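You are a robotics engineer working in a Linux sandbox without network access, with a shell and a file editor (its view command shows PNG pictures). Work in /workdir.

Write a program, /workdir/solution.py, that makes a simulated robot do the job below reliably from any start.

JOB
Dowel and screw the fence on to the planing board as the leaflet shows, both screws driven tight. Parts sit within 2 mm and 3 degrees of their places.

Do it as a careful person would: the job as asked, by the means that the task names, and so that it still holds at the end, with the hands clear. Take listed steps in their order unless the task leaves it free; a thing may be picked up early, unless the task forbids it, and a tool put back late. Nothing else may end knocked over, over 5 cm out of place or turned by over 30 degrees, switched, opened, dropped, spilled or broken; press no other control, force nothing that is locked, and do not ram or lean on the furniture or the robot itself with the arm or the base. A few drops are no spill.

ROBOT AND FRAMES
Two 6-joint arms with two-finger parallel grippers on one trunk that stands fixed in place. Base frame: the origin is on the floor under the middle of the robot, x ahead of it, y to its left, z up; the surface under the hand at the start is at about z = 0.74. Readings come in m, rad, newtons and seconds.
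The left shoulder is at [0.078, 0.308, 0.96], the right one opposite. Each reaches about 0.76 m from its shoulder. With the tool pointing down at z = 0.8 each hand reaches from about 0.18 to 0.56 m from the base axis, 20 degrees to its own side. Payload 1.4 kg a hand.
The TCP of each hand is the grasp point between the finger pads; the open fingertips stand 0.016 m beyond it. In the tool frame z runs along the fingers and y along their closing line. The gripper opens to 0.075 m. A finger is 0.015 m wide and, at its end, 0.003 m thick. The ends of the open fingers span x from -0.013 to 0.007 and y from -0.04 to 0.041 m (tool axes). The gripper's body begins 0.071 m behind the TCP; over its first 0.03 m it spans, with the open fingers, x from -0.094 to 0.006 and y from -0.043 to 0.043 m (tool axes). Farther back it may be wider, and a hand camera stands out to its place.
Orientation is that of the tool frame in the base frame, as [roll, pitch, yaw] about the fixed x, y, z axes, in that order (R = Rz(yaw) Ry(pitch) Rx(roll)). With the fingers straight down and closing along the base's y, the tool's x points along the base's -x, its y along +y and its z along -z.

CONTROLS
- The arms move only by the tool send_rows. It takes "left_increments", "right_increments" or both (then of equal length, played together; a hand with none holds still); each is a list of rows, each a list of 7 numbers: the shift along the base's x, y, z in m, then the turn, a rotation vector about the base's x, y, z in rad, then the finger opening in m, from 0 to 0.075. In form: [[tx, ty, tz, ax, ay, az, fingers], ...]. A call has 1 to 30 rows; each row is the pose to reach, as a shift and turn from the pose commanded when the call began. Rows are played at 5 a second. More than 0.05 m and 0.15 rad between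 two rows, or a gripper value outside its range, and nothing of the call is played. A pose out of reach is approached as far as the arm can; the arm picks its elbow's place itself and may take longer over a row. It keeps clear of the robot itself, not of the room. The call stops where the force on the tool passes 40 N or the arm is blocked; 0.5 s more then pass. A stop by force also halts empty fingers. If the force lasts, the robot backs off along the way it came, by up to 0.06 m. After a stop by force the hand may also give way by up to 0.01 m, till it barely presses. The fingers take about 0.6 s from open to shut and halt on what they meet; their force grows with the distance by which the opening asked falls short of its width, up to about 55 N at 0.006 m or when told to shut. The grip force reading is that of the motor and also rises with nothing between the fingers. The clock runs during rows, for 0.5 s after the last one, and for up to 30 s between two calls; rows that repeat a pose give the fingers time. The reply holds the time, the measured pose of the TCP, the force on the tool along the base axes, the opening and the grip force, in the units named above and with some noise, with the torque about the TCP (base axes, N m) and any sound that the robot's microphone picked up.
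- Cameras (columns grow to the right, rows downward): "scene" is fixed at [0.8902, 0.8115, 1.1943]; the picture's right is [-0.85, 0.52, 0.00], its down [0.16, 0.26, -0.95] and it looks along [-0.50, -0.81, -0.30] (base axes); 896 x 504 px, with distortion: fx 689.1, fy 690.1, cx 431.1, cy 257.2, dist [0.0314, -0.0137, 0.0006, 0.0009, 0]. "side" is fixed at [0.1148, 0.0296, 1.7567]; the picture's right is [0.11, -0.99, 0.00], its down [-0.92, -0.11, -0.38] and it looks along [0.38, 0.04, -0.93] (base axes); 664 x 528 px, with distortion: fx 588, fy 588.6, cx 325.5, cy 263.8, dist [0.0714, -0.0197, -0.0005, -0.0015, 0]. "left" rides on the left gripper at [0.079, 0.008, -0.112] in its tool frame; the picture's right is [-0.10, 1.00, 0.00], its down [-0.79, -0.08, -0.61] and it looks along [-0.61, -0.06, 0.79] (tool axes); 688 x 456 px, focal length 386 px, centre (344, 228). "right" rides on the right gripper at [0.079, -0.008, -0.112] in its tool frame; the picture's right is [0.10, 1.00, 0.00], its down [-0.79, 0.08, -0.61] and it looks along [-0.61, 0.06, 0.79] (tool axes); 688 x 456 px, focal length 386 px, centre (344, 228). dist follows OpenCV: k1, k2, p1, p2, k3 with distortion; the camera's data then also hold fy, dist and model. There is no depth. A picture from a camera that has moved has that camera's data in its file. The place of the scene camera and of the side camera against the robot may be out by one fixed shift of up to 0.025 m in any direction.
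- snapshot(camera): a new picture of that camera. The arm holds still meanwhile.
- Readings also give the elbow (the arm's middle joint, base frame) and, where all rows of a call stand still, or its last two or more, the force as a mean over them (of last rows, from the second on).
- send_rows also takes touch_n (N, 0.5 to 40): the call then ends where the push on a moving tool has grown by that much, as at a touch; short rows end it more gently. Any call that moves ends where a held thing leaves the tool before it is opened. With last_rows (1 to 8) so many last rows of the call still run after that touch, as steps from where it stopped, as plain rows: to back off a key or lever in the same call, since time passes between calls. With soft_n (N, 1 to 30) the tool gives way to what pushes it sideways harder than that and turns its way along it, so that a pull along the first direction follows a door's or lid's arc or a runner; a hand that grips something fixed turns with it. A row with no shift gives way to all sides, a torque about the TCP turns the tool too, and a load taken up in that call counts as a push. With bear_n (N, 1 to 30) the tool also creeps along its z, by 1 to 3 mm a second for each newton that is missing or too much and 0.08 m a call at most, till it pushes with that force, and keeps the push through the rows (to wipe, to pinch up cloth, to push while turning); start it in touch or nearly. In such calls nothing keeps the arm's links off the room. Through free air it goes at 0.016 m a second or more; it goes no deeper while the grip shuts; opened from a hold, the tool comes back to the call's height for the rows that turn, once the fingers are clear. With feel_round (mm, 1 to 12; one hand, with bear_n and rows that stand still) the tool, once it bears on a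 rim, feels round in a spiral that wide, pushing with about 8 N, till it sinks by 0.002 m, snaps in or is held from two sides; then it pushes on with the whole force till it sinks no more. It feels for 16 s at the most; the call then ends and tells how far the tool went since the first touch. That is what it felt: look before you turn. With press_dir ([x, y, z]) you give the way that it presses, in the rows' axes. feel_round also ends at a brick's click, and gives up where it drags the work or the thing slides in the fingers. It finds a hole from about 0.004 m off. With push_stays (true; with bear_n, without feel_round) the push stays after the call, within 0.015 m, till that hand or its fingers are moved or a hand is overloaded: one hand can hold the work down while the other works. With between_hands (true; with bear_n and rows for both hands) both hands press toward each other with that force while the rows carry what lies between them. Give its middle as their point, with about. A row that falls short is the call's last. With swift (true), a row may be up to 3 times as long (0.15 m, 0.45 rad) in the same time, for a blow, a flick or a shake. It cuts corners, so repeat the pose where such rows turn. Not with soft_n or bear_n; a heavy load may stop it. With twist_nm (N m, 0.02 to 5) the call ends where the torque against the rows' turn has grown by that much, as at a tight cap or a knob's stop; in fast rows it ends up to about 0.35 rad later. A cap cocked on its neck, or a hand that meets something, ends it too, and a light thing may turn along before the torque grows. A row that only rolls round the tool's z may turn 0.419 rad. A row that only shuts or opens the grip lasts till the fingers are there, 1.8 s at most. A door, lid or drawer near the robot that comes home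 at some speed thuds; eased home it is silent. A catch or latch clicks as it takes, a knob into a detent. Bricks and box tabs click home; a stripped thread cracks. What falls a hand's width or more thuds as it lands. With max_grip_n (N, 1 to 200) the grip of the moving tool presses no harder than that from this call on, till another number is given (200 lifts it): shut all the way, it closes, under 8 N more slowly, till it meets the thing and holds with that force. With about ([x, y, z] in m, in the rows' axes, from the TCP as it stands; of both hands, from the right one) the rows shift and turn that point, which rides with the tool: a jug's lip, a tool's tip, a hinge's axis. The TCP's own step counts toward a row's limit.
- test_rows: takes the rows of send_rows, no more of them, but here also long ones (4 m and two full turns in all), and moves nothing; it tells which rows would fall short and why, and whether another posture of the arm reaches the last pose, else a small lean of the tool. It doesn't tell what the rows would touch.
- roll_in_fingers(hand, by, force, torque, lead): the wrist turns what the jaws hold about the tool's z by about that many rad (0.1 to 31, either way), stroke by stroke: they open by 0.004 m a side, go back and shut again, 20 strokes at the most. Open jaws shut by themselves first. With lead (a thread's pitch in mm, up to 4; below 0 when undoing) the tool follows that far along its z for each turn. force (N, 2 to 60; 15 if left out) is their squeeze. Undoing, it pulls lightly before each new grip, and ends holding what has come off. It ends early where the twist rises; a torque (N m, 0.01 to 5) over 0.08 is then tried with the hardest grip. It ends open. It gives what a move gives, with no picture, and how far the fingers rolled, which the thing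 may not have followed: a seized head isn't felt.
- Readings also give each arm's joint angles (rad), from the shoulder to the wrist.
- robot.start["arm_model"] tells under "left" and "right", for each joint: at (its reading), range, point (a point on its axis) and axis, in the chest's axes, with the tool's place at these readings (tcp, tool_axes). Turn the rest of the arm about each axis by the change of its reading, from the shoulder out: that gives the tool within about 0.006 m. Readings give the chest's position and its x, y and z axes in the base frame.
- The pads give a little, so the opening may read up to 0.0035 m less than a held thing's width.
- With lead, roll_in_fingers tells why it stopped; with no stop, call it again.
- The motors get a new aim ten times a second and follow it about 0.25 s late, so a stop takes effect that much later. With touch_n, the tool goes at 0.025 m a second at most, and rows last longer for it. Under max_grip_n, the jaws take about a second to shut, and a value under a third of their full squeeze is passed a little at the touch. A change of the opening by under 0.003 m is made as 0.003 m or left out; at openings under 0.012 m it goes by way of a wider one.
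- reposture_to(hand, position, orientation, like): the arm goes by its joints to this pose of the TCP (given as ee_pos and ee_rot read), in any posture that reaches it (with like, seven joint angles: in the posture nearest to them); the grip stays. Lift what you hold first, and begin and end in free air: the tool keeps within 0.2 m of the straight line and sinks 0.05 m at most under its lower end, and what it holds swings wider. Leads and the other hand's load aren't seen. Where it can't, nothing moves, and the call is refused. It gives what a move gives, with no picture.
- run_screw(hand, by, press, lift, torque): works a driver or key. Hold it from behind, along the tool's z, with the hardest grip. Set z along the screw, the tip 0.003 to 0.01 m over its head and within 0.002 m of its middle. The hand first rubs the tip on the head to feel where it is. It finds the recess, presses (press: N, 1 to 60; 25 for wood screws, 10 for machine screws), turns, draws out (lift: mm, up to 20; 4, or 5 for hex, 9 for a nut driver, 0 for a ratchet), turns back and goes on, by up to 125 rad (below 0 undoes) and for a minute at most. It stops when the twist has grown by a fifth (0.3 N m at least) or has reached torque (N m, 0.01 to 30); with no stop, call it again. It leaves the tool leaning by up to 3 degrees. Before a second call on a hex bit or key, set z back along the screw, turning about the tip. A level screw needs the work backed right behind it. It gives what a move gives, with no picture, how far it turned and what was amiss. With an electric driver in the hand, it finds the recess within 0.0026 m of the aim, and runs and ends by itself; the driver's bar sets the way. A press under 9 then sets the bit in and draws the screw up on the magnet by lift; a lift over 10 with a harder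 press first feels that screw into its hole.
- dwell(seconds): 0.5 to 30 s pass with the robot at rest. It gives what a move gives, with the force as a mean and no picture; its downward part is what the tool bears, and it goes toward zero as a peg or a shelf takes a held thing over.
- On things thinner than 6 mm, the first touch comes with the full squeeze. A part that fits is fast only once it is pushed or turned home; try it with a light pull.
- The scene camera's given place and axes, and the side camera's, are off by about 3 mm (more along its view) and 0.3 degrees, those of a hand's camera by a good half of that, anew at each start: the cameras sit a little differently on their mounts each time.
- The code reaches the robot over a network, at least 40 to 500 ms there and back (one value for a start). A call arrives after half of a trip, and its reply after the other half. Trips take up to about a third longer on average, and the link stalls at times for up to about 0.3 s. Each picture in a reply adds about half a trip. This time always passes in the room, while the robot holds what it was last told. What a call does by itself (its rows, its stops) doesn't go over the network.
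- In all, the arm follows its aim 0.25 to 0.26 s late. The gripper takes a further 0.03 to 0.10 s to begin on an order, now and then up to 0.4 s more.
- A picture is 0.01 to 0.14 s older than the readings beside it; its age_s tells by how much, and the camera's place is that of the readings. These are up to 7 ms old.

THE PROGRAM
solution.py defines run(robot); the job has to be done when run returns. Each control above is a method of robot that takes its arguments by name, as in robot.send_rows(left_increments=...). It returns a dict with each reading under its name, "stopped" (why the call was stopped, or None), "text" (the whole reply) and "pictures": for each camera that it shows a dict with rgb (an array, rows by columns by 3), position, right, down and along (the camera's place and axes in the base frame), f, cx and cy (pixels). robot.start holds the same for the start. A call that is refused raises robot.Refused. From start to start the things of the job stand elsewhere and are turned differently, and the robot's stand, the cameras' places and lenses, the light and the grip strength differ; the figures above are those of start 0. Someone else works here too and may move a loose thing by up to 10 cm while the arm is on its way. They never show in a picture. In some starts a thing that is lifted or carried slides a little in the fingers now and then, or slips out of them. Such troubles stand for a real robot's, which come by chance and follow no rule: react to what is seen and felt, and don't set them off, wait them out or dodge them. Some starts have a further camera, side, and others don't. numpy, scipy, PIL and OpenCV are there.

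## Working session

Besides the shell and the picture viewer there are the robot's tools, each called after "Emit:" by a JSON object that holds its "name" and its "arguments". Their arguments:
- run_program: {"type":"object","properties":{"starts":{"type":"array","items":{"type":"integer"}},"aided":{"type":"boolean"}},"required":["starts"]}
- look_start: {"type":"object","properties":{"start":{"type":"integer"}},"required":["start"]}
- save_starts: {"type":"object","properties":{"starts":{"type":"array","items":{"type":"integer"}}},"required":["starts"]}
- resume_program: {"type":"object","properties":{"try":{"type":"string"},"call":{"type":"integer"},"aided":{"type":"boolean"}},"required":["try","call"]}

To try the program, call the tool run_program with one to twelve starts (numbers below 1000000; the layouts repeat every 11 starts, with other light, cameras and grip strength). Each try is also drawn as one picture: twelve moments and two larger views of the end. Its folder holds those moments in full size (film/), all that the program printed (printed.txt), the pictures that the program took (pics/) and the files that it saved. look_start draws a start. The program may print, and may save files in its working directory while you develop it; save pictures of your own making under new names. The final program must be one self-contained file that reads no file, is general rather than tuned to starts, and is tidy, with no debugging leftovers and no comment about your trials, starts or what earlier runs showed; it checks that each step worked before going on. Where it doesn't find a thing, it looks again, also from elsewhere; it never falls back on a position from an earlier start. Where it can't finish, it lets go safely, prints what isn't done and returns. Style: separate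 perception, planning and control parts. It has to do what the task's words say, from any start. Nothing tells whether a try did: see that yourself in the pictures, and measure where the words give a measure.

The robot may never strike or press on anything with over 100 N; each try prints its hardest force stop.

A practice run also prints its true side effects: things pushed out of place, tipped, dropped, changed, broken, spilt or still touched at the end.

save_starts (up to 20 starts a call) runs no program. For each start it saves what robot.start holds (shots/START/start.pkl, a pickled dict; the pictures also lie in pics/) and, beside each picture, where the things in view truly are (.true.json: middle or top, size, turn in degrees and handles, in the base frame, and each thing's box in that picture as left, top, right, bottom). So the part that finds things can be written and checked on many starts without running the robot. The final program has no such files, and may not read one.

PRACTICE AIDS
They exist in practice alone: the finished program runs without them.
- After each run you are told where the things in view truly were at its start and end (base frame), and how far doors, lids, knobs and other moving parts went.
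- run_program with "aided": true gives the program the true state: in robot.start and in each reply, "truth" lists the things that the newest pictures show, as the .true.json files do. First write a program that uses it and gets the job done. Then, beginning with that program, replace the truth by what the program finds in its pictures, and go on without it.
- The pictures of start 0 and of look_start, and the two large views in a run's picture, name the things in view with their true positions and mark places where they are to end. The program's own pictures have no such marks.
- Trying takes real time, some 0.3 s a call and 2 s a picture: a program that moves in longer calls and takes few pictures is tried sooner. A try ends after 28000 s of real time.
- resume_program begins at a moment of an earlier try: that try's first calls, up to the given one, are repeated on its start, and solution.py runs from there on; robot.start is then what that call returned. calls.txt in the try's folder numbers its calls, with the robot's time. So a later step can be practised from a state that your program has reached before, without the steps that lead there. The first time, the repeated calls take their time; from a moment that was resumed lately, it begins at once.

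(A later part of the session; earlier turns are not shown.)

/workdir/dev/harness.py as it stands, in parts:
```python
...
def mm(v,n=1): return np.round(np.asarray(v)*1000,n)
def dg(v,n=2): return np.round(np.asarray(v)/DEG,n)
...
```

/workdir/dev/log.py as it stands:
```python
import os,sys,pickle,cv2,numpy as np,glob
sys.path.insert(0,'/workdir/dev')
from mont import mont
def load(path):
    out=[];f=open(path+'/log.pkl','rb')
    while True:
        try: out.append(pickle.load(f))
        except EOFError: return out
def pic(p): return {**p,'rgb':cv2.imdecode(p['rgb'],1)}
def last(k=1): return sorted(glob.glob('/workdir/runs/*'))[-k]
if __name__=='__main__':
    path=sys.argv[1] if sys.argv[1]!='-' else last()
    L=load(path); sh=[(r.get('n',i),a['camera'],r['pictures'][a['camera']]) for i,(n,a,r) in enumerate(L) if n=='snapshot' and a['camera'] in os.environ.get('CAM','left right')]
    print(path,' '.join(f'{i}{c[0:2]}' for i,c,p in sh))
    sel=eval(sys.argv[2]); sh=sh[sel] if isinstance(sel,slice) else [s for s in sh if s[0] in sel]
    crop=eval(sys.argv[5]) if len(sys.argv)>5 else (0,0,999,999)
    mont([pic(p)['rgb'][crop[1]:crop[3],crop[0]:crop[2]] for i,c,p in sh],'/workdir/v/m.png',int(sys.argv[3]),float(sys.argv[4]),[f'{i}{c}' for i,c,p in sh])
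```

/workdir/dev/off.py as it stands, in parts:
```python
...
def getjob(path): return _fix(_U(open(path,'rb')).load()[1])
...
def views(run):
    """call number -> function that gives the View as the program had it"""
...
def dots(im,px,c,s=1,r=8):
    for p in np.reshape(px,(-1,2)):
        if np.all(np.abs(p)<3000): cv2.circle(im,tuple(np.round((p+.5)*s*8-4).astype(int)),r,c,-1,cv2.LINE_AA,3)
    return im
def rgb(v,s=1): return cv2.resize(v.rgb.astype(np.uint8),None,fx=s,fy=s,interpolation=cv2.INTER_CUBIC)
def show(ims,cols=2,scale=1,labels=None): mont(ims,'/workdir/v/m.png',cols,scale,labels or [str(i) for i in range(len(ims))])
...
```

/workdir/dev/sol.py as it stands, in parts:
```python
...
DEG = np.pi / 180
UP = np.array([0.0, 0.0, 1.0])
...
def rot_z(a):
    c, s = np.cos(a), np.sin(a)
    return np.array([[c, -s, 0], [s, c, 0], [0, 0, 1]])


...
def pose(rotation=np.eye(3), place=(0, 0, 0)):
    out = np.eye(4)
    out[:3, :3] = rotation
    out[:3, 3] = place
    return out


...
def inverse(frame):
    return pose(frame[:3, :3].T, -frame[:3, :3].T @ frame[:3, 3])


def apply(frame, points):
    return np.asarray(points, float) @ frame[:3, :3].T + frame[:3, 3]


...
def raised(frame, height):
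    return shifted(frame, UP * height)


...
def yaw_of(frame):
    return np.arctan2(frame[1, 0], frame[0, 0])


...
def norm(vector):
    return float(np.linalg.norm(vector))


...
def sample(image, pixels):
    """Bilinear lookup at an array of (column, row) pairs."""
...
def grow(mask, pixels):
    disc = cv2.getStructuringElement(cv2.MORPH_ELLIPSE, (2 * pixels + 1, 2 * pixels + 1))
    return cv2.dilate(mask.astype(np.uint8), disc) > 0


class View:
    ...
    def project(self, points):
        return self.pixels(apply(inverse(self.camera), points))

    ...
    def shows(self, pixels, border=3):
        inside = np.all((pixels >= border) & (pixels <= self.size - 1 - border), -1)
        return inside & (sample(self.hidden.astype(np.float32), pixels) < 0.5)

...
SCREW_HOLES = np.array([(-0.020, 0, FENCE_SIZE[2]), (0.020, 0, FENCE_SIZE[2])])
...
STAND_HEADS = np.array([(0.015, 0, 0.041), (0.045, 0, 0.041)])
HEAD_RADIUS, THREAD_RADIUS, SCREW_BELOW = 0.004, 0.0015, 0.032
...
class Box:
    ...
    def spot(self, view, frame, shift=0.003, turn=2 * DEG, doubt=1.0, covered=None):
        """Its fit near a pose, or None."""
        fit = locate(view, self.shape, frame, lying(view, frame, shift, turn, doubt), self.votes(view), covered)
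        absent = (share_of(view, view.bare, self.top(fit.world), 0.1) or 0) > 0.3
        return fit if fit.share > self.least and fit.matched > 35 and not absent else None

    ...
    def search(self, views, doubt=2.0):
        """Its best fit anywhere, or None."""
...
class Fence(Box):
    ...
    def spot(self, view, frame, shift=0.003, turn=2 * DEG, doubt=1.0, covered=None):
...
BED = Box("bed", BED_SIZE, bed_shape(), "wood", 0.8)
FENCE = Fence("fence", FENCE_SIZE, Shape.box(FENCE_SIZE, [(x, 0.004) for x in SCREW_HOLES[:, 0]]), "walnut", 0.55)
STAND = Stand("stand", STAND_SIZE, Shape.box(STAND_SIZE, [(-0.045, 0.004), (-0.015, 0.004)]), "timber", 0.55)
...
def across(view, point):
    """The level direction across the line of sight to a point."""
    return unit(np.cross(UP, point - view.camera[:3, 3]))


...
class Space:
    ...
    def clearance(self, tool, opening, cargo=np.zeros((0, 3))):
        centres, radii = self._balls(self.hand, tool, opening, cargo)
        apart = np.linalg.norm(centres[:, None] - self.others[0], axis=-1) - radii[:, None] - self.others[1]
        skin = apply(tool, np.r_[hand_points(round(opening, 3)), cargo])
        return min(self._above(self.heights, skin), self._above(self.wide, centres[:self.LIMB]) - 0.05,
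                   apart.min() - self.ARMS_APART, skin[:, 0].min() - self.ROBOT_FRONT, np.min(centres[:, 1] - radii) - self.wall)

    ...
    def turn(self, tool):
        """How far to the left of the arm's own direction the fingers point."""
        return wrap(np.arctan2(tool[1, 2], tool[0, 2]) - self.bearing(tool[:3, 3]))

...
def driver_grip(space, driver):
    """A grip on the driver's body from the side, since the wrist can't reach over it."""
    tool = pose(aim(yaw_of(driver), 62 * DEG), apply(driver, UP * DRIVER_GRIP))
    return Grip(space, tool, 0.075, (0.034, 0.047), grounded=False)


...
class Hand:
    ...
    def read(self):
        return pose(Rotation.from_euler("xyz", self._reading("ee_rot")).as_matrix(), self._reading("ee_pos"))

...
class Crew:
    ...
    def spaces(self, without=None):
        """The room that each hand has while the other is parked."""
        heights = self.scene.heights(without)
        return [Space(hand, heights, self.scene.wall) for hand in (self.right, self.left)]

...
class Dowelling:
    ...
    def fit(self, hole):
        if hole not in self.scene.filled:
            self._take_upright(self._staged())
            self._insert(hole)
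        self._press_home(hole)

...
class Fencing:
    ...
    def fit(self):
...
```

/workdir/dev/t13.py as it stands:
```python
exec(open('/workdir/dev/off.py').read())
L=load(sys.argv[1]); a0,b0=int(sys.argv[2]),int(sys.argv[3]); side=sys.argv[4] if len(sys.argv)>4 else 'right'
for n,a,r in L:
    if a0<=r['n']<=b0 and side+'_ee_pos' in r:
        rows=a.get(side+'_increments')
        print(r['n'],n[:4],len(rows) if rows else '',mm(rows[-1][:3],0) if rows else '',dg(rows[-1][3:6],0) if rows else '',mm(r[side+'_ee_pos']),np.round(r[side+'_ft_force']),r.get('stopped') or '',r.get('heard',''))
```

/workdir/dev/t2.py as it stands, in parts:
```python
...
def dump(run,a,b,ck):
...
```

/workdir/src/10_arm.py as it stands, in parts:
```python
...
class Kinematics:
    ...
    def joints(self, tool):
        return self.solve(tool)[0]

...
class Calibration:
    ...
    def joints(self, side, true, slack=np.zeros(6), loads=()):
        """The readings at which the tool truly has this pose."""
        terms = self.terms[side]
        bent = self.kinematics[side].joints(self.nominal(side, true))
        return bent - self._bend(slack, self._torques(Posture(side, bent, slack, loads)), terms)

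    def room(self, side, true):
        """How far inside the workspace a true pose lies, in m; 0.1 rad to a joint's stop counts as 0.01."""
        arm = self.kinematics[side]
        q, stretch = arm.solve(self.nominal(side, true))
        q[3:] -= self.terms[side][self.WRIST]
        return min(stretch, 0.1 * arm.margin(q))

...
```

```bash
cd /workdir; cat > dev/t62.py <<'E'
exec(open('/workdir/dev/off.py').read())
import re
def note(*a): pass
def score_head(view, near, within, new):
    cell = 0.0005
    span = int((within + 2 * HEAD_RADIUS) / cell)
    grid = np.stack(np.mgrid[-span:span + 1, -span:span + 1], -1) * cell
    pixels = view.project(near + np.pad(grid, ((0, 0), (0, 0), (0, 1))))
    if view.shows(pixels[span - 10:span + 11, span - 10:span + 11]).mean() < 0.9:
        return None
    radius = np.linalg.norm(grid, axis=-1)
    disc, ring = radius < HEAD_RADIUS, (radius > 1.3 * HEAD_RADIUS) & (radius < 1.9 * HEAD_RADIUS)
    if new:
        white=(view.blue>0.15)&(view.light>0.25)&(view.red>-0.05)&(view.red<=0.05)&(view.rgb.min(-1)>215)
        grey = sample(grow(view.steel|white, 1) * np.clip((view.blue - 0.02) / 0.18, 0, 1+0.6*white), pixels)
    else: grey = sample(grow(view.steel, 1) * np.clip((view.blue - 0.02) / 0.18, 0, 1), pixels)
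    score = cv2.filter2D(grey, -1, disc / disc.sum() - ring / ring.sum())
    score[radius > within] = 0
    best = score > 0.9 * score.max()
    return score.max(), (grid[best].mean(0) if best.any() else np.zeros(2))
out=[]
for run in sorted(glob.glob('/workdir/runs/0[67][59]_start*')):
    try: V=views(run); job=getjob(run+'/screw1.pkl')
    except Exception as e: print(run,e); continue
    S=job.crew.scene; txt=open(run+'/notes.txt',errors='ignore').read()
    ns=[int(m.group(1)) for m in re.finditer(r'^(\d+) outlook',txt,re.M) if not re.search(rf'^{m.group(1)} screw on bit',txt,re.M)]
    c1=int(re.search(r'^(\d+) CHECKPOINT screw1',txt,re.M).group(1))
    for n in ns:
        v=V[n](); fit=STAND.spot(v,S[STAND])
        if not fit: continue
        for k,h in enumerate(apply(fit.world,STAND_HEADS)):
            present=not(k==0 and n>c1 and 'start92' not in run)
            a,b=score_head(v,h,.003 if present else .007,0),score_head(v,h,.003 if present else .007,1)
            if a: out.append((run[-12:],n,k,present,a[0],b[0],*(a[1]*1e3),*(b[1]*1e3), float(across(v,h)[:2]@b[1]*1e3)))
pickle.dump(out,open('/tmp/heads.pkl','wb'))
P=np.array([o[4:] for o in out if o[3]]); A=np.array([o[4:] for o in out if not o[3]])
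print(len(P),len(A)); q=(0,2,5,10,50,90,98,100)
print('present old',np.percentile(P[:,0],q).round(2)); print('present new',np.percentile(P[:,1],q).round(2))
print('absent old',np.percentile(A[:,0],q).round(2)); print('absent new',np.percentile(A[:,1],q).round(2))
g=P[:,1]>.4; print('across dev',np.percentile(np.abs(P[g,6]),(50,80,90,98,100)).round(2))
for o in out:
    if (o[3] and min(o[4:6])<.42) or (not o[3] and max(o[4:6])>.3): print(o[:4],np.round(o[4:],2))
E
time python3 dev/t62.py
```

```text
/workdir/runs/065_start68 [Errno 2] No such file or directory: '/workdir/runs/065_start68/screw1.pkl'
266 50
present old [0.   0.   0.   0.06 0.58 0.88 0.91 0.94]
present new [0.17 0.3  0.49 0.6  0.86 1.11 1.18 1.23]
absent old [0.   0.   0.   0.   0.   0.   0.2  0.23]
absent new [0.   0.   0.   0.   0.   0.   0.2  0.23]
across dev [0.78 1.07 1.18 1.73 2.63]
('/069_start83', 425, 0, True) [ 0.18  0.28  0.75 -2.75 -0.85  0.23 -0.29]
('/069_start83', 425, 1, True) [ 0.2   0.54  0.   -3.    1.67  0.5   1.28]
('/069_start83', 427, 0, True) [ 0.27  0.27 -0.56  0.97 -0.56  0.97  0.49]
('/069_start83', 427, 1, True) [ 0.34  0.34  2.5  -0.64  2.5  -0.64  0.74]
('/069_start83', 429, 0, True) [ 0.28  0.28  0.77 -2.32  0.77 -2.32 -1.59]
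('/069_start83', 429, 1, True) [ 0.38  0.54 -1.25  1.25  0.09  1.64  1.49]
('/069_start83', 531, 1, True) [ 0.31  0.39  2.33 -1.25  2.09 -1.32  0.06]
('/069_start83', 559, 1, True) [ 0.19  0.48  1.33 -2.33  2.09 -0.05  1.12]
('075_start100', 384, 1, True) [ 0.17  0.17 -0.09 -1.5  -0.09 -1.5  -1.46]
('/075_start91', 444, 0, True) [ 0.    0.71  0.    0.   -0.05 -0.35 -0.32]
('/075_start91', 444, 1, True) [ 0.    0.81  0.    0.    0.75 -0.25  0.15]
('/075_start91', 446, 0, True) [ 0.    0.54  0.    0.   -0.11 -0.5  -0.47]
('/075_start91', 446, 1, True) [0.   0.61 0.   0.   1.   0.   0.5 ]
('/075_start91', 448, 0, True) [ 0.    0.63  0.    0.   -0.03 -0.84 -0.74]
('/075_start91', 448, 1, True) [ 0.15  1.02 -1.5   2.5   0.82 -0.39  0.01]
('/075_start91', 450, 0, True) [ 0.28  1.01 -1.63  1.94  0.02 -0.6  -0.38]
('/075_start91', 450, 1, True) [ 0.03  0.81 -3.    0.    0.22 -0.6  -0.28]
('/075_start91', 452, 0, True) [ 0.12  0.86 -2.25  1.75 -0.33 -0.93 -0.86]
('/075_start91', 452, 1, True) [ 0.    0.66  0.    0.   -0.07 -0.57 -0.46]
('/075_start91', 454, 1, True) [ 0.27  0.96 -1.5   2.14  0.33 -0.35 -0.01]
('/075_start91', 536, 1, True) [ 0.11  0.54  2.5  -1.5   0.95 -0.22  0.31]
('/075_start91', 538, 1, True) [0.   0.58 0.   0.   0.37 0.2  0.37]
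('/075_start92', 369, 0, True) [0.   0.83 0.   0.   0.48 0.88 0.98]
('/075_start92', 369, 1, True) [ 0.03  1.1  -1.5   2.5   1.    0.75  1.2 ]
('/075_start92', 371, 0, True) [0.   0.79 0.   0.   0.19 0.62 0.62]
('/075_start92', 371, 1, True) [ 0.16  1.1  -1.5   2.5   1.41  0.19  0.92]
('/075_start92', 373, 0, True) [ 0.24  1.12  2.25 -1.75  0.62  0.6   0.86]
('/075_start92', 373, 1, True) [ 0.2   1.08 -2.5  -1.13  1.14  0.25  1.02]
('/075_start92', 375, 0, True) [ 0.29  1.14  2.   -1.75  0.79  0.69  1.04]
('/075_start92', 375, 1, True) [ 0.2   1.05 -1.5  -2.5   1.39  0.15  1.17]
('/075_start92', 377, 0, True) [ 0.27  1.06  1.44 -0.06  0.89  0.65  1.1 ]
('/075_start92', 377, 1, True) [ 0.42  1.17 -1.25  2.25  1.03  0.12  0.88]
('/075_start92', 379, 0, True) [ 0.31  1.09  2.1  -1.7   0.75  0.79  1.07]
('/075_start92', 379, 1, True) [ 0.28  1.   -2.3  -1.4   1.    0.5   1.09]
('/075_start92', 395, 0, True) [ 0.01  0.87 -2.5  -1.5   0.92  0.92  1.29]
('/075_start92', 395, 1, True) [ 0.2   1.04 -3.    0.    1.08  0.08  0.71]
('/075_start92', 397, 0, True) [ 0.04  1.07 -3.    0.    0.75  0.75  1.04]
('/075_start92', 397, 1, True) [ 0.15  1.13 -2.5   1.25  1.18  0.45  1.02]
('/075_start92', 399, 0, True) [ 0.29  1.13  1.42 -0.54  0.92  0.77  1.2 ]
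('/075_start92', 399, 1, True) [ 0.24  1.07 -2.3  -1.4   1.26  0.32  1.16]
('/075_start92', 401, 0, True) [ 0.21  1.14  1.5  -0.17  0.94  0.67  1.15]
('/075_start92', 401, 1, True) [ 0.22  1.01 -2.25 -1.25  1.25  0.25  1.12]
('/075_start92', 403, 0, True) [0.33 1.07 0.97 0.88 0.82 0.9  1.2 ]
('/075_start92', 403, 1, True) [ 0.41  1.15 -1.17  2.06  0.92  0.42  0.98]
('/075_start92', 405, 0, True) [ 0.35  1.03  1.75 -2.    0.56  0.83  0.95]
('/075_start92', 405, 1, True) [ 0.25  0.94 -1.5  -2.33  1.46 -0.02  1.11]
('/075_start92', 421, 0, True) [0.   0.88 0.   0.   0.58 0.58 0.81]
('/075_start92', 421, 1, True) [ 0.09  0.99 -2.5  -1.5   1.56  0.53  1.35]
('/075_start92', 423, 0, True) [0.06 1.07 0.   3.   0.53 1.16 1.26]
('/075_start92', 423, 1, True) [ 0.15  1.11 -0.83  2.67  1.42  0.26  1.  ]
('/075_start92', 425, 0, True) [ 0.24  1.18  2.33 -1.5   0.75  0.75  1.05]
('/075_start92', 425, 1, True) [ 0.2   1.07 -2.25 -1.5   1.17  0.38  1.13]
('/075_start92', 427, 0, True) [ 0.23  1.19  2.   -2.    0.73  0.86  1.11]
('/075_start92', 427, 1, True) [ 0.2   1.04 -2.   -2.    0.89  0.5   1.01]
('/075_start92', 429, 0, True) [ 0.18  0.37  0.    3.   -1.33 -2.17 -2.51]
('/075_start92', 429, 1, True) [ 0.34  1.11 -2.    2.    0.62  0.83  1.03]
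('/075_start92', 431, 0, True) [0.4  0.74 0.91 1.69 1.69 0.5  1.27]
('/075_start92', 453, 0, True) [0.   0.88 0.   0.   0.83 0.67 1.04]
('/075_start92', 453, 1, True) [ 0.18  0.91 -2.   -2.    1.45  0.78  1.49]
('/075_start92', 455, 0, True) [0.05 1.07 0.   3.   0.53 0.94 1.07]
('/075_start92', 455, 1, True) [ 0.16  1.16 -1.5   2.5   1.05  0.3   0.83]
('/075_start92', 457, 0, True) [ 0.27  1.14  2.25 -1.5   0.67  0.88  1.07]
('/075_start92', 457, 1, True) [ 0.22  1.08 -2.   -2.    1.25  0.14  1.04]
('/075_start92', 459, 0, True) [ 0.31  1.17  1.27 -0.5   0.79  0.55  0.96]
('/075_start92', 459, 1, True) [ 0.26  1.06 -1.13 -2.5   1.    0.5   1.09]
('/075_start92', 461, 0, True) [0.24 1.06 0.11 1.5  0.95 0.74 1.2 ]
('/075_start92', 461, 1, True) [ 0.41  1.17 -1.4   2.2   0.87  0.61  1.06]
('/075_start92', 463, 0, True) [ 0.25  1.06  2.33 -1.5   0.57  0.89  1.  ]
('/075_start92', 463, 1, True) [ 0.22  1.04 -2.3  -1.4   0.94  0.17  0.83]
('/075_start92', 517, 0, True) [0.   0.86 0.   0.   0.58 0.58 0.81]
('/075_start92', 517, 1, True) [0.   1.07 0.   0.   1.15 0.15 0.8 ]
('/075_start92', 519, 0, True) [0.   0.77 0.   0.   0.7  0.7  0.97]
('/075_start92', 519, 1, True) [ 0.2   1.11 -3.    0.    1.39  0.03  0.78]
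('/075_start92', 521, 0, True) [ 0.27  1.07  1.36 -0.31  0.87  0.91  1.25]
('/075_start92', 521, 1, True) [ 0.27  1.13 -2.33 -1.25  1.    0.    0.76]
('/075_start92', 523, 0, True) [ 0.25  1.19  2.   -2.    0.91  0.7   1.15]
('/075_start92', 523, 1, True) [ 0.24  1.04 -1.75 -2.25  1.4   0.02  1.09]
('/075_start92', 525, 0, True) [ 0.11  0.43 -2.5   1.5  -1.45 -2.   -2.46]
('/075_start92', 525, 1, True) [ 0.4   1.08 -2.    2.    0.8   0.48  0.89]
('/075_start92', 550, 0, True) [0.   0.79 0.   0.   0.21 0.56 0.57]
('/075_start92', 550, 1, True) [0.05 0.94 0.   3.   1.94 1.62 2.46]
('/075_start92', 552, 0, True) [ 0.    0.93  0.    0.   -0.03  0.63  0.51]
('/075_start92', 552, 1, True) [ 0.21  1.12 -3.    0.    1.68  0.03  0.94]
('/075_start92', 554, 0, True) [ 0.21  1.15 -0.38  2.62  0.1   0.48  0.37]
('/075_start92', 554, 1, True) [ 0.24  1.08 -3.    0.    0.93  0.35  0.93]
('/075_start92', 556, 0, True) [ 0.25  1.16  2.   -2.    0.4   0.28  0.48]
('/075_start92', 556, 1, True) [ 0.3   1.02 -1.75 -2.25  1.39  0.15  1.17]
('/075_start92', 558, 0, True) [ 0.27  1.09  1.88 -2.    0.11  0.41  0.33]
('/075_start92', 560, 0, True) [ 0.3   1.1   1.9  -1.9   0.02  0.44  0.28]
('/075_start92', 560, 1, True) [ 0.24  0.97 -2.   -2.    1.48  0.2   1.27]
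('/075_start92', 569, 0, True) [0.   0.9  0.   0.   0.26 0.18 0.3 ]
('/075_start92', 569, 1, True) [ 0.03  0.94 -2.5  -1.5   1.5   0.    0.9 ]
('/075_start92', 571, 0, True) [ 0.06  1.09  3.    0.   -0.06  0.74  0.58]
('/075_start92', 571, 1, True) [ 0.23  1.18 -0.83  2.67  1.32  0.21  0.9 ]
('/075_start92', 573, 0, True) [ 0.26  1.19 -0.15  1.    0.26  0.31  0.4 ]
('/075_start92', 573, 1, True) [ 0.27  1.1  -2.58  0.    1.07  0.27  0.99]
('/075_start92', 575, 0, True) [ 0.21  1.23  2.   -2.    0.09  0.25  0.22]
('/075_start92', 575, 1, True) [ 0.24  1.1  -1.5  -2.5   1.17  0.38  1.14]
('/075_start92', 577, 0, True) [ 0.19  0.19  0.7  -1.46  0.7  -1.46 -0.98]
('/075_start92', 577, 1, True) [ 0.22  0.22  2.12 -0.62  2.12 -0.62  0.41]
('/075_start92', 579, 0, True) [ 0.15  0.41 -2.5   1.5  -1.42 -2.25 -2.63]
('/075_start92', 581, 1, True) [ 0.41  0.65 -1.15  0.57  0.25  0.75  0.78]
('/075_start92', 597, 0, True) [0.   0.84 0.   0.   0.25 0.61 0.64]
('/075_start92', 597, 1, True) [0.11 0.92 0.   3.   1.87 1.42 2.25]
('/075_start92', 599, 0, True) [ 0.04  1.09  1.5   1.5  -0.03  0.34  0.27]
('/075_start92', 599, 1, True) [ 0.11  1.14  0.67 -0.67  1.08  0.24  0.79]
('/075_start92', 601, 0, True) [ 0.31  1.11  1.33 -1.11  0.31  0.27  0.41]
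('/075_start92', 601, 1, True) [ 0.22  1.06 -2.   -2.    1.4   0.02  1.08]
('/075_start92', 603, 0, True) [ 0.23  1.21  1.5  -0.75  0.26  0.32  0.4 ]
('/075_start92', 603, 1, True) [ 0.28  1.   -2.   -2.    1.25  0.25  1.12]
('/075_start92', 605, 0, True) [ 0.17  0.46 -2.5   1.5  -1.86 -1.86 -2.62]
('/075_start92', 605, 1, True) [ 0.39  1.1  -2.    2.    1.    0.25  0.83]
real	0m17.640s
user	0m15.429s
sys	0m0.667s
```

```bash
cd /workdir; grep -a "in hand" runs/075_start92/notes.txt; cat > dev/t63.py <<'E'
exec(open('/workdir/dev/off.py').read())
for run in sorted(glob.glob('/workdir/runs/0[67][569]_start*')):
    out=[]
    for name in ('screw1','screw2'):
        try: job=getjob(run+f'/{name}.pkl')
        except Exception: continue
        h=job.crew.right.held
        if h is None: continue
        out.append((round(norm(h[:3,3])*1e3), round(float(np.degrees(np.arccos(-h[2,2]))),1)))
    if out and out[-1][0]>153: print(run[-12:],out)
job=getjob('/workdir/runs/075_start92/screw2.pkl'); crew=job.crew; held=crew.right.held; sp=crew.spaces()[0]
p=apply(crew.scene[FENCE],SCREW_HOLES[1])+UP*(SCREW_BELOW+.013)
for yaw in range(0,360,15):
    t=pose(rot_z(yaw*DEG),p)@inverse(held)
    if sp.room(t)>-.03: print(yaw,dg(sp.turn(t),0),mm(sp.room(t)),mm(sp.room(raised(t,.025))),mm(sp.room(raised(t,.05))),mm(sp.clearance(t,.042)))
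E
python3 dev/t63.py; sed -n 1,120p src/10_arm.py
```

```text
386 in hand [ 6.  -0.3 -5.1] [ -0.1  -0.1 144.8]
414 in hand [ 3.8  0.6 -4. ] [  0.4   0.5 145.9]
444 in hand [ 14.3  -0.4 -13.3] [  0.3  -0.3 136.1]
474 in hand [ 7.5  0.3 -5. ] [  0.7   0.2 144.9]
590 in hand [ 6.2  1.8 -5. ] [ -0.    0.2 144.9]
657 in hand [ 5.6  0.3 -5. ] [  0.4   0.  144.9]
680 in hand [-0.4  0.3 -6.2] [ -0.7   0.1 143.8]
/066_start71 [(160, 58.1), (160, 58.1)]
/066_start72 [(152, 62.1), (154, 60.6)]
/069_start82 [(154, 60.2), (157, 59.0)]
/069_start84 [(158, 59.5), (158, 59.5)]
/069_start85 [(151, 62.4), (156, 60.4)]
/069_start88 [(159, 59.4), (162, 57.8)]
/069_start89 [(167, 57.6), (167, 57.6)]
075_start101 [(153, 60.8), (164, 58.5)]
075_start219 [(159, 57.6), (163, 55.8)]
/075_start91 [(154, 60.3), (160, 58.3)]
/075_start92 [(152, 61.6), (157, 59.3)]
/075_start94 [(154, 60.1), (158, 58.3)]
/075_start97 [(151, 61.6), (164, 55.4)]
/075_start99 [(169, 51.0), (176, 51.6)]
0 12.0 -13.8 -23.2 -33.5 87.3
15 26.0 -28.9 -38.2 -48.4 64.8
330 -18.0 -18.7 -28.0 -38.3 13.6
345 -3.0 -10.4 -19.8 -30.1 17.0

# =============================================================================
# The arm's model: kinematics, and what separates the true pose from the reading
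# =============================================================================

# The hand in the tool frame. A finger is given slice by slice: z, thickness, far x. Its near side is flat.
FINGER = np.array([[0.0175, 0.0014, 0.003], [0.0160, 0.0028, -0.002], [-0.009, 0.006, -0.026],
                   [-0.034, 0.017, -0.052], [-0.052, 0.024, -0.072], [-0.070, 0.025, -0.094]])
FINGER_NEAR = 0.0065
FINGERTIP = np.array([FINGER_NEAR, 0.0, 0.016])
FINGER_END = np.array([0.004, 0.0, 0.0175])
PALM = -0.060
CAMERA = np.array([0.079, 0.0, -0.112])


class Kinematics:
    """Closed-form kinematics. Joints: base, shoulder, elbow, wrist pitch, wrist yaw, roll."""

    TOOL = np.array([[0.0, 0, 1], [0, 1, 0], [-1, 0, 0]])
    MASSES = (1.5, 1.0, 0.5, 1.0)

    def __init__(self, model, chest):
        used = [0, 1, 3, 4, 5, 6]
        rest = np.array([0, 0, np.pi / 2, 0, np.pi / 2, 0])
        at, limits, points, axes = (np.array(model[k], float)[used] for k in ("at", "range", "point", "axis"))
        chain, joints = pose(place=chest), []
        for turn, point, axis in zip(rest - at, points, unit(axes)):
            joints.append(apply(chain, point))
            chain = chain @ turn_about(point, rot_exp(axis * turn))
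        tcp = apply(chain, model["tcp"])
        self.base = np.r_[joints[0][:2], joints[1][2]]
        self.shoulder = joints[1][0] - joints[0][0]
        self.upper = joints[2][2] - joints[1][2]
        self.fore = (joints[3] - joints[2])[[0, 2]]
        self.straight = np.arctan2(self.fore[1], self.fore[0])
        self.wrist = joints[4][0] - joints[3][0]
        self.hand = np.array([joints[3][2] - tcp[2], 0, tcp[0] - joints[4][0]])
        sense = np.sign(axes[0][2])
        limits[4] = np.pi / 2 - limits[4]
        limits = np.sort(limits * np.array([sense, 1, 1, 1, sense, sense])[:, None])
        self.low, self.high = limits.T

    def chain(self, q):
        """The tool's pose, and a point and an axis for each joint."""
        turn = rot_z(q[0])
        slope = q[1] + q[2] - np.pi / 2
        pitched = turn @ rot_y(slope + q[3])
        shoulder = self.base + turn[:, 0] * self.shoulder
        elbow = shoulder + turn @ rot_y(q[1])[:, 2] * self.upper
        wrist = elbow + turn @ rot_y(slope) @ [self.fore[0], 0, self.fore[1]]
        centre = wrist + pitched[:, 0] * self.wrist
        rotation = pitched @ rot_z(q[4]) @ rot_x(q[5]) @ self.TOOL
        points = np.array([self.base, shoulder, elbow, wrist, centre, centre])
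        axes = np.array([UP, turn[:, 1], turn[:, 1], turn[:, 1], pitched[:, 2], rotation[:, 2]])
        return pose(rotation, centre + rotation @ self.hand), points, axes

    def forward(self, q):
        return self.chain(q)[0]

    def solve(self, tool):
        """Joint angles for a pose, and the length that the arm could still stretch."""
        centre = tool[:3, 3] - tool[:3, :3] @ self.hand - self.base
        azimuth = np.arctan2(centre[1], centre[0])
        m = rot_z(-azimuth) @ tool[:3, :3] @ self.TOOL.T
        pitch = np.arctan2(-m[2, 0], m[0, 0])
        x = np.hypot(centre[0], centre[1]) - self.shoulder - self.wrist * np.cos(pitch)
        z = centre[2] + self.wrist * np.sin(pitch)
        a, b, span = self.upper, np.hypot(*self.fore), np.hypot(x, z)
        bend = np.arccos(min(1, max(-1, (span ** 2 - a * a - b * b) / (2 * a * b))))
        shoulder = np.pi / 2 - np.arctan2(z, x) - np.arctan2(b * np.sin(bend), a + b * np.cos(bend))
        elbow = bend + self.straight
        q = np.array([azimuth, shoulder, elbow, pitch - shoulder - elbow + np.pi / 2,
                      np.arcsin(min(1, max(-1, m[1, 0]))), np.arctan2(-m[1, 2], m[1, 1])])
        return q, a + b - span

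    def joints(self, tool):
        return self.solve(tool)[0]

    def margin(self, q):
        """How far the joints are from their stops."""
        return min(np.min(q - self.low), np.min(self.high - q))

    def limited(self, q):
        """The nearest angles inside the stops and with the elbow bent: one that snaps through straight stays locked."""
        bend = max(0.0, self.straight + 0.14 - q[2])
        return np.clip(q + bend * np.array([0, -0.5, 1, -0.5, 0, 0]), self.low + 0.01, self.high - 0.01)

    def weight_torques(self, q):
        """What the arm's own weight does to each joint."""
        _, points, axes = self.chain(q)
        centres = [(points[1] + points[2]) / 2, (points[2] + points[3]) / 2, points[4], points[4] + 0.055 * axes[5]]
        carried = np.array(self.MASSES) * (np.array([1, 2, 3, 5]) >= np.arange(6)[:, None])
        lever = carried @ np.array(centres) - carried.sum(1)[:, None] * points
        return 9.81 * (axes[:, 1] * lever[:, 0] - axes[:, 0] * lever[:, 1])

    def load_torques(self, q, loads):
        """What loads do to each joint. A load is a force in the base's axes and its point in the tool frame."""
        tool, points, axes = self.chain(q)
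        return sum((np.sum(np.cross(apply(tool, point) - points, force) * axes, 1) for force, point in loads), np.zeros(6))


class Posture:
    """An arm's state: the joints' readings, where each stands in its play, and the loads on the tool."""

    def __init__(self, side, joints, slack, loads=()):
        self.side, self.joints, self.slack, self.loads = side, joints, slack, loads


class Calibration:
    """Estimates what separates each tool's true pose from its reading, from sightings of the bed and the fingertips.

    An arm's terms are its base's shift and turn, its wrist's offsets and sag, and its camera's shift and turn.
    """

    BASE, WRIST, SAG, MOUNT = slice(0, 6), slice(6, 9), slice(9, 11), slice(11, 17)
    MEAN = np.r_[np.zeros(9), 0.5 * DEG, 0.33 * DEG, np.zeros(6)]
    SPREAD = np.r_[[0.0045] * 3, [0.5 * DEG] * 3, [1.5 * DEG] * 3, [0.15 * DEG] * 2, [0.0015] * 3, [0.15 * DEG] * 3]
    ARM_SAG = np.array([0.025, 0.13]) * DEG
    PLAY = 0.15 * DEG
    NOISE = spread(0.0006, 0.08 * DEG)
```

```bash
cd /workdir; cat > dev/t63.py <<'E'
exec(open('/workdir/dev/off.py').read())
for name in ('findingtheparts','dowel2','thefence','screw1','screw2'):
    job=getjob(f'/workdir/runs/075_start92/{name}.pkl'); crew=job.crew
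    print(name,mm(crew.scene[BED][:3,3]),dg(yaw_of(crew.scene[BED])), None if crew.right.held is None else mm(crew.right.held[:3,3]))
held=crew.right.held; sp=crew.spaces()[0]
print(mm(apply(crew.scene[FENCE],SCREW_HOLES)))
new=inverse(driver_grip(sp,np.eye(4)).tool)
for h in (held,new):
  for k in (0,1):
    p=apply(crew.scene[FENCE],SCREW_HOLES[k])+UP*(SCREW_BELOW+.013)
    t=max((pose(rot_z(yaw*DEG),p)@inverse(h) for yaw in range(0,360,5)),key=sp.room)
    print(k,dg(sp.turn(t),0),mm(sp.room(t)),mm(sp.room(raised(t,.025))),mm(sp.room(raised(t,.05))),mm(sp.clearance(t,.042)),dg(crew.right.arm.joints(t),0))
E
python3 dev/t63.py; sed -n 120,223p src/10_arm.py | grep -n -A8 "def room"; tail -30 runs/075_start92/printed.txt
```

```text
findingtheparts [ 454.3 -180.8  740. ] 4.08 None
dowel2 [ 455.6 -182.   740. ] 4.25 None
thefence [ 456.7 -182.2  740. ] 4.45 None
screw1 [ 455.4 -185.3  740. ] 4.78 [134.1  -1.4  70.6]
screw2 [ 649.4 -483.6  740. ] 92.24 [135.6   0.3  78.5]
[[ 734.1 -475.3  786. ]
 [ 732.6 -435.3  786. ]]
0 -0.0 -19.9 -29.1 -39.3 84.2 [-15.  69.  14.  38.  -0.   0.]
1 2.0 -10.2 -19.6 -29.9 25.2 [-12.  69.  14.  38.   2.  -1.]
0 -0.0 -5.9 -14.6 -24.3 76.0 [-14.  67.  22.  30.  -0.   0.]
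1 1.0 3.9 -5.0 -14.9 12.5 [-12.  58.  38.  22.   1.  -1.]
47:    def room(self, side, true):
48-        """How far inside the workspace a true pose lies, in m; 0.1 rad to a joint's stop counts as 0.01."""
49-        arm = self.kinematics[side]
50-        q, stretch = arm.solve(self.nominal(side, true))
51-        q[3:] -= self.terms[side][self.WRIST]
52-        return min(stretch, 0.1 * arm.margin(q))
53-
54-    def mount(self, side, given):
55-        return given @ twist_exp(self.terms[side][self.MOUNT])
Trouble: the left arm's move was cut short (stopped in row 7 (left hand): the held thing left the tool; the commanded pose is now the measured one).
Trouble: the left camera doesn't find the work.
Trouble: the left camera doesn't find the work.
Trouble: the left camera doesn't find the work.
Trouble: the left camera doesn't find the work.
Trouble: the left camera doesn't find the work.
Trouble: the left camera doesn't find the work.
Trouble: the driver can't be brought there.
Trouble: the driver can't be brought there.
Trouble: the driver can't be brought there.
Trouble: the driver can't be brought there.
Trouble: the driver sticks in its block.
Not done: screw 1, screw 2.
```

```bash
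cd /workdir; cat src/24_scene.py; W=170 dev/n runs/075_start92 | awk '$1>=560 && $1<=592' | grep -v -e outlook -e shaft
```

```text
class Scene:
    """What is known of the bench: where the things are, and how high the rest stands."""

    LEVELS = (0.036, 0.024, 0.012, 0.0)
    UNSEEN = 0.048

    def __init__(self, calibration):
        self.calibration = calibration
        self.frames = {}
        self.dowels = []
        self.filled = {}  # For each hole with a dowel: how far that may stand out.
        self.driver_home = True
        self.clutter = np.full(Plan.SHAPE, self.UNSEEN, np.float32)
        self.green = np.zeros(Plan.SHAPE, bool)
        self.wall = -0.48

    def __getitem__(self, box):
        return self.frames.get(box.name)

    def need(self, box):
        if self[box] is None:
            raise Trouble(f"the {box.name} has not been found")
        return self[box]

    def place(self, box, frame):
        """Notes where a box lies; it is no longer part of the clutter."""
        level = flattened(frame, BED_TOP if box is FENCE and self.over_bed(frame[:3, 3]) else TABLE)
        propped = box is FENCE and np.any(np.greater(gap(frame, level), (0.007, 5 * DEG)))
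        self.frames[box.name] = frame if propped else level
        self.clutter[Plan.footprint(frame, box.size + 0.014)] = 0

    def over_bed(self, point):
        return self[BED] is not None and bool(np.all(np.abs(apply(inverse(self[BED]), point)[:2]) < BED_SIZE[:2] / 2))

    def bed_points(self):
        """Points over the bed and over the strip before it."""
        grid = np.mgrid[-0.8:0.5:4j, -0.5:0.5:4j, 1:1:1j].reshape(3, -1).T
        return apply(self[BED], grid * BED_SIZE)

    def sight_bed(self, view, covered=None):
        """The bed's pose as a near view shows it."""
        fit = BED.spot(view, self[BED], covered=covered)
        if fit is None:
            raise Trouble("the bed is no longer where it was")
        note("bed", fit.matched, fit.expected, mm(fit.world[:3, 3] - self[BED][:3, 3]), dg(difference(fit.world, self[BED])[3:]))
        self.place(BED, fit.world)
        return fit.world

    def forget_dowel(self, dowel):
        self.dowels = [other for other in self.dowels if other is not dowel]

    def sight_dowel(self, view, dowel):
        """A loose dowel's pose as a near view shows it.

        At a flat angle the view gives little more than a line of sight, so the place on that line is weighed against
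        the earlier one. The hand tends to be a little lower than it reckons.
        """
        fits = [fit for fit in dowels_on_bench(view) if gap(fit.world, dowel)[0] < 0.03]
        fit = min(fits, key=lambda fit: gap(fit.world, dowel)[0], default=None)
        fit = fit or fit_dowel(view, dowel, 0.003, 5 * DEG, not self.over_bed(dowel[:3, 3]))
        if fit.share < 0.4:
            if (share_of(view, view.bench, apply(dowel, DOWEL_SKIN / 2)) or 0) > 0.5:
                raise Trouble("the dowel is no longer where it was")
            return dowel
        place, sight = fit.world[:3, 3], view.camera[:3, 3] - fit.world[:3, 3]
        weights = sight * (1, 1, 16)
        place = place + sight * (weights @ (dowel[:3, 3] + UP * 0.001 - place)) / (weights @ sight)
        seen = pose(rot_z(yaw_of(dowel) + wrap(yaw_of(fit.world) - yaw_of(dowel), np.pi)), place)
        self.forget_dowel(dowel)
        self.dowels.append(seen)
        return seen

    def sight_dowel_on_bed(self, view, bed):
        """The pose of a dowel that lies on the bed, from a view and the bed's fit in it; or None."""
        self.dowels = [other for other in self.dowels if not self.over_bed(other[:3, 3])]
        dowel = dowel_on_bed(view, bed.world, self.filled)
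        if dowel is None:
            return None
        local = inverse(bed.world) @ dowel
        level = BED_REBATE if local[0, 3] < BED_STEP else BED_SIZE[2]
        self.dowels.append(self[BED] @ flattened(local, level + DOWEL_RADIUS))
        note("on bed", mm(local[:3, 3]), dg(yaw_of(local)))
        return self.dowels[-1]

    def find_wall(self, view):
        """A wall runs along the bench's right end, so the arms go only as far that way as there is bench to be seen."""
        columns = np.flatnonzero(np.sum(Plan.warp(view, ~grow(~view.bench, 2), TABLE) > 0.5, 0) > 20)
        if len(columns):
            self.wall = min(self.wall, Plan.places((0, columns[0]))[1] - 0.02)

    def carve(self, view):
        """Where the bench shows, nothing stands in the line of sight."""
        bare = ~grow(~view.bare, 1)
        for level in self.LEVELS:
            seen = Plan.warp(view, bare, TABLE + level) > 0.5
            self.clutter[seen] = np.minimum(self.clutter[seen], level)
        self.green |= Plan.warp(view, ~grow(~view.bench, 2), TABLE) > 0.5

    def bare_spots(self, near):
        """Points of the bench with only bench round them, the nearest first."""
        free = ~grow(~self.green | (self.heights() > 0), 7)
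        spots = Plan.places(6 * np.argwhere(free[::6, ::6]))
        spots = np.c_[spots, np.full(len(spots), TABLE)]
        return spots[np.argsort(np.linalg.norm(spots - near, axis=1))]

    def calibrate(self, view):
        """Fits the bed in a view, if it shows well, and improves the calibration by it."""
        doubt = (8, 4, 3)[min(2, self.calibration.count(view.side))]
        fit = None
        if self[BED] is not None:
            if view.shows(view.project(apply(self[BED], BED.shape.points))).mean() < 0.3:
                return
            fit = BED.spot(view, self[BED], 0.001, 0.2 * DEG, doubt)
        fit = fit or BED.search([view], doubt)
        if fit and fit.share > 0.87:
            self.frames[BED.name] = self.calibration.add_bed(view, fit)

    def take_stock(self, views, boxes):
        """Looks for these boxes and for the loose dowels in the views of a survey. Gives the boxes that it didn't find."""
        for view in views:
            view.update()
            self.carve(view)
            self.find_wall(view)
        self.clutter[:np.argmax(self.green.sum(1) > 60)] = 0
        fits = {box: box.search(views) for box in boxes}
        for box, fit in fits.items():
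            if fit:
                self.place(box, fit.world)
        if self[BED] is not None:
            self.place(BED, self[BED])
            self.dowels = self._loose_dowels(views)
        return [box for box, fit in fits.items() if not fit]

    def _loose_dowels(self, views):
        sightings = [(view, fit) for view in views for fit in dowels_on_bench(view)]
        sightings.sort(key=lambda pair: norm(pair[1].world[:3, 3] - pair[0].camera[:3, 3]) / pair[1].overlap ** 2)
        found = []
        for view, fit in sightings:
            frame = flattened(fit.world, TABLE + DOWEL_RADIUS)
            core = apply(frame, np.outer((-0.006, 0, 0.006), (1, 0, 0)))
            later = views[views.index(view) + 1:]
            gone = any((share_of(other, ~grow(~other.bench, 6), core) or 0) > 0.9 for other in later)
            if not gone and self._could_be_dowel(frame) and all(gap(frame, other)[0] > 0.015 for other in found):
                found.append(frame)
        return found

    def _could_be_dowel(self, frame):
        place = frame[:3, 3]
        return place[0] < 0.8 and not self.over_bed(place) and self.clutter[self._cell(place)] < self.UNSEEN

    @staticmethod
    def _cell(point):
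        return tuple(np.clip(np.round(Plan.cells(point)).astype(int), 0, np.array(Plan.SHAPE) - 1))

    def heights(self, without=None):
        """How high things stand over the bench, with some margin round them. One thing may be left out."""
        heights = self.clutter.copy()
        for frame in self.dowels:
            heights[Plan.footprint(frame, DOWEL_SIZE + 0.024) & (heights < 0.02)] = 0
        heights = cv2.morphologyEx(heights, cv2.MORPH_OPEN, np.ones((5, 5), np.uint8))

        def stamp(frame, size, top):
            covered = Plan.footprint(frame, np.array([*size[:2], 0]))
            heights[covered] = np.maximum(heights[covered], top)

        for frame in self.dowels:
            if frame is not without:
                stamp(frame, DOWEL_SIZE, frame[2, 3] + DOWEL_RADIUS - TABLE)
        if self[BED] is not None:
            stamp(self[BED], BED_SIZE, BED_REBATE)
            stamp(self[BED] @ pose(place=((BED_SIZE[0] / 2 + BED_STEP) / 2, 0, 0)),
                  (BED_SIZE[0] / 2 - BED_STEP, BED_SIZE[1]), BED_SIZE[2])
            for hole, proud in self.filled.items():
                stamp(self[BED] @ pose(place=DOWEL_HOLES[hole]), (0.008, 0.008), BED_SIZE[2] + proud)
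        for box, extra in ((FENCE, 0), (STAND, 0.009), (BLOCK, 0)):
            if self[box] is not None and box is not without:
                stamp(self[box], box.size, corners(self[box], box.size)[:, 2].max() - TABLE + extra)
        if self[BLOCK] is None:
            stamp(flat_pose(0.7, -0.35, 0), (0.4, 0.45), 0.24)
        else:
            stamp(self[BLOCK] @ pose(place=-BLOCK_BIT), (0.055, 0.055), 0.205)
            if self.driver_home and without is not BLOCK:
                stamp(self[BLOCK] @ pose(place=BLOCK_BIT), (0.07, 0.085), 0.235)
        return cv2.dilate(heights, cv2.getStructuringElement(cv2.MORPH_ELLIPSE, (5, 5)))
560 TROUBLE the left camera doesn't find the work measure_twice:2117 < _aim:2676 < _pick:2712 < fit:2567 < persist:2836
560 CHECKPOINT screw1
560 clock 886.2 ['screw 1']
581 TROUBLE the left camera doesn't find the work measure_twice:2117 < _aim:2676 < _pick:2712 < fit:2567 < persist:2836
590 in hand [6.2 1.8 -5] [-0 0.2 144.9]
```

```bash
cd /workdir; python3 dev/t13.py runs/075_start92 580 592 left | cut -c1-170; cat > dev/t64.py <<'E'
exec(open('/workdir/dev/off.py').read())
run='/workdir/runs/075_start92'
V=views(run); job=getjob(run+'/screw1.pkl'); S=job.crew.scene
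ims=[];lab=[]
for ns in ([n for n in V if 582<=n<=589],[n for n in V if 624<n<=634],[n for n in V if 635<n<=642],[n for n in V if 643<n<=653]):
    vs=[V[n]() for n in ns]; ns=[n for n,v in zip(ns,vs) if v.side=='left']; vs=[v for v in vs if v.side=='left']
    fit=BED.search(vs); print(ns, fit and (mm(fit.world[:3,3]),dg(yaw_of(fit.world)),fit.matched,fit.expected))
    for n,v in zip(ns,vs):
        f=BED.spot(v,S[BED]); print('  spot',n,f and (f.matched,f.expected))
        im=rgb(v)
        if fit: dots(im,v.project(apply(fit.world,BED.shape.points)),(255,0,0))
        ims.append(im); lab.append(str(n))
show(ims[:6],3,.8,lab)
E
python3 dev/t64.py
```

```text
580 send 12 [ 79.  41. -17.] [-10.  -6.  60.] [339.9 165.7 855.1] [ 1.  0. -1.]  
582 send    [339.9 165.8 855.1] [0. 0. 1.]  
583 send    [340.  165.7 855.1] [0. 1. 0.]  
584 send 16 [230. -30.  82.] [  8.  28. -15.] [571.6 134.4 940.7] [-5.  2. -3.]  
586 send 8 [-148.    9.   26.] [ 7. 19. -6.] [424.3 145.5 961.3] [ 3. -1.  1.]  
588 send 13 [ 94. -49. -15.] [ -4.  -9. -26.] [517.4  96.2 950.4] [-4.  1. -1.]  
591 send 17 [-203.  291.   45.] [ 3.  6. 50.] [314.  385.  993.2] [2. 0. 1.]  
592 send    [313.9 385.  993.1] [ 1. -0.  0.]  
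[585, 587, 589] (array([ 457. , -181.8,  740.9]), np.float64(5.05), 195, 238)
  spot 585 None
  spot 587 (197, 238)
  spot 589 None
[628, 630, 632, 634] (array([ 455.8, -183.8,  742.6]), np.float64(4.69), 90, 90)
  spot 628 None
  spot 630 (88, 88)
  spot 632 None
  spot 634 None
[639, 641] (array([ 649.4, -483.6,  745. ]), np.float64(92.24), 133, 145)
  spot 639 None
  spot 641 (139, 155)
[646, 648, 650, 652] (array([ 455.5, -184.2,  743. ]), np.float64(4.71), 88, 88)
  spot 646 None
  spot 648 (88, 88)
  spot 650 None
  spot 652 None
```

```bash
cd /workdir; cat > dev/t64.py <<'E'
exec(open('/workdir/dev/off.py').read())
run='/workdir/runs/075_start92'
V=views(run); job=getjob(run+'/screw1.pkl'); S=job.crew.scene
ims=[];lab=[]
for ns in ([585,587],[589],[628,630],[632],[634],[639,641],[646,648],[650],[652]):
    vs=[V[n]() for n in ns]
    fit=BED.search(vs); print(ns, fit and (mm(fit.world[:3,3]),dg(yaw_of(fit.world)),fit.matched,fit.expected))
    for n,v in zip(ns,vs):
        im=rgb(v)
        if fit: dots(im,v.project(apply(fit.world,BED.shape.points)),(255,0,0))
        if n in (585,587,589,641): ims.append(im); lab.append(str(n))
show(ims,2,1,lab)
E
python3 dev/t64.py
```

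```text
[585, 587] None
[589] (array([ 648.2, -461.2,  742.5]), np.float64(96.67), 125, 145)
[628, 630] None
[632] None
[634] None
[639, 641] (array([ 649.4, -483.6,  745. ]), np.float64(92.24), 133, 145)
[646, 648] None
[650] None
[652] None
```

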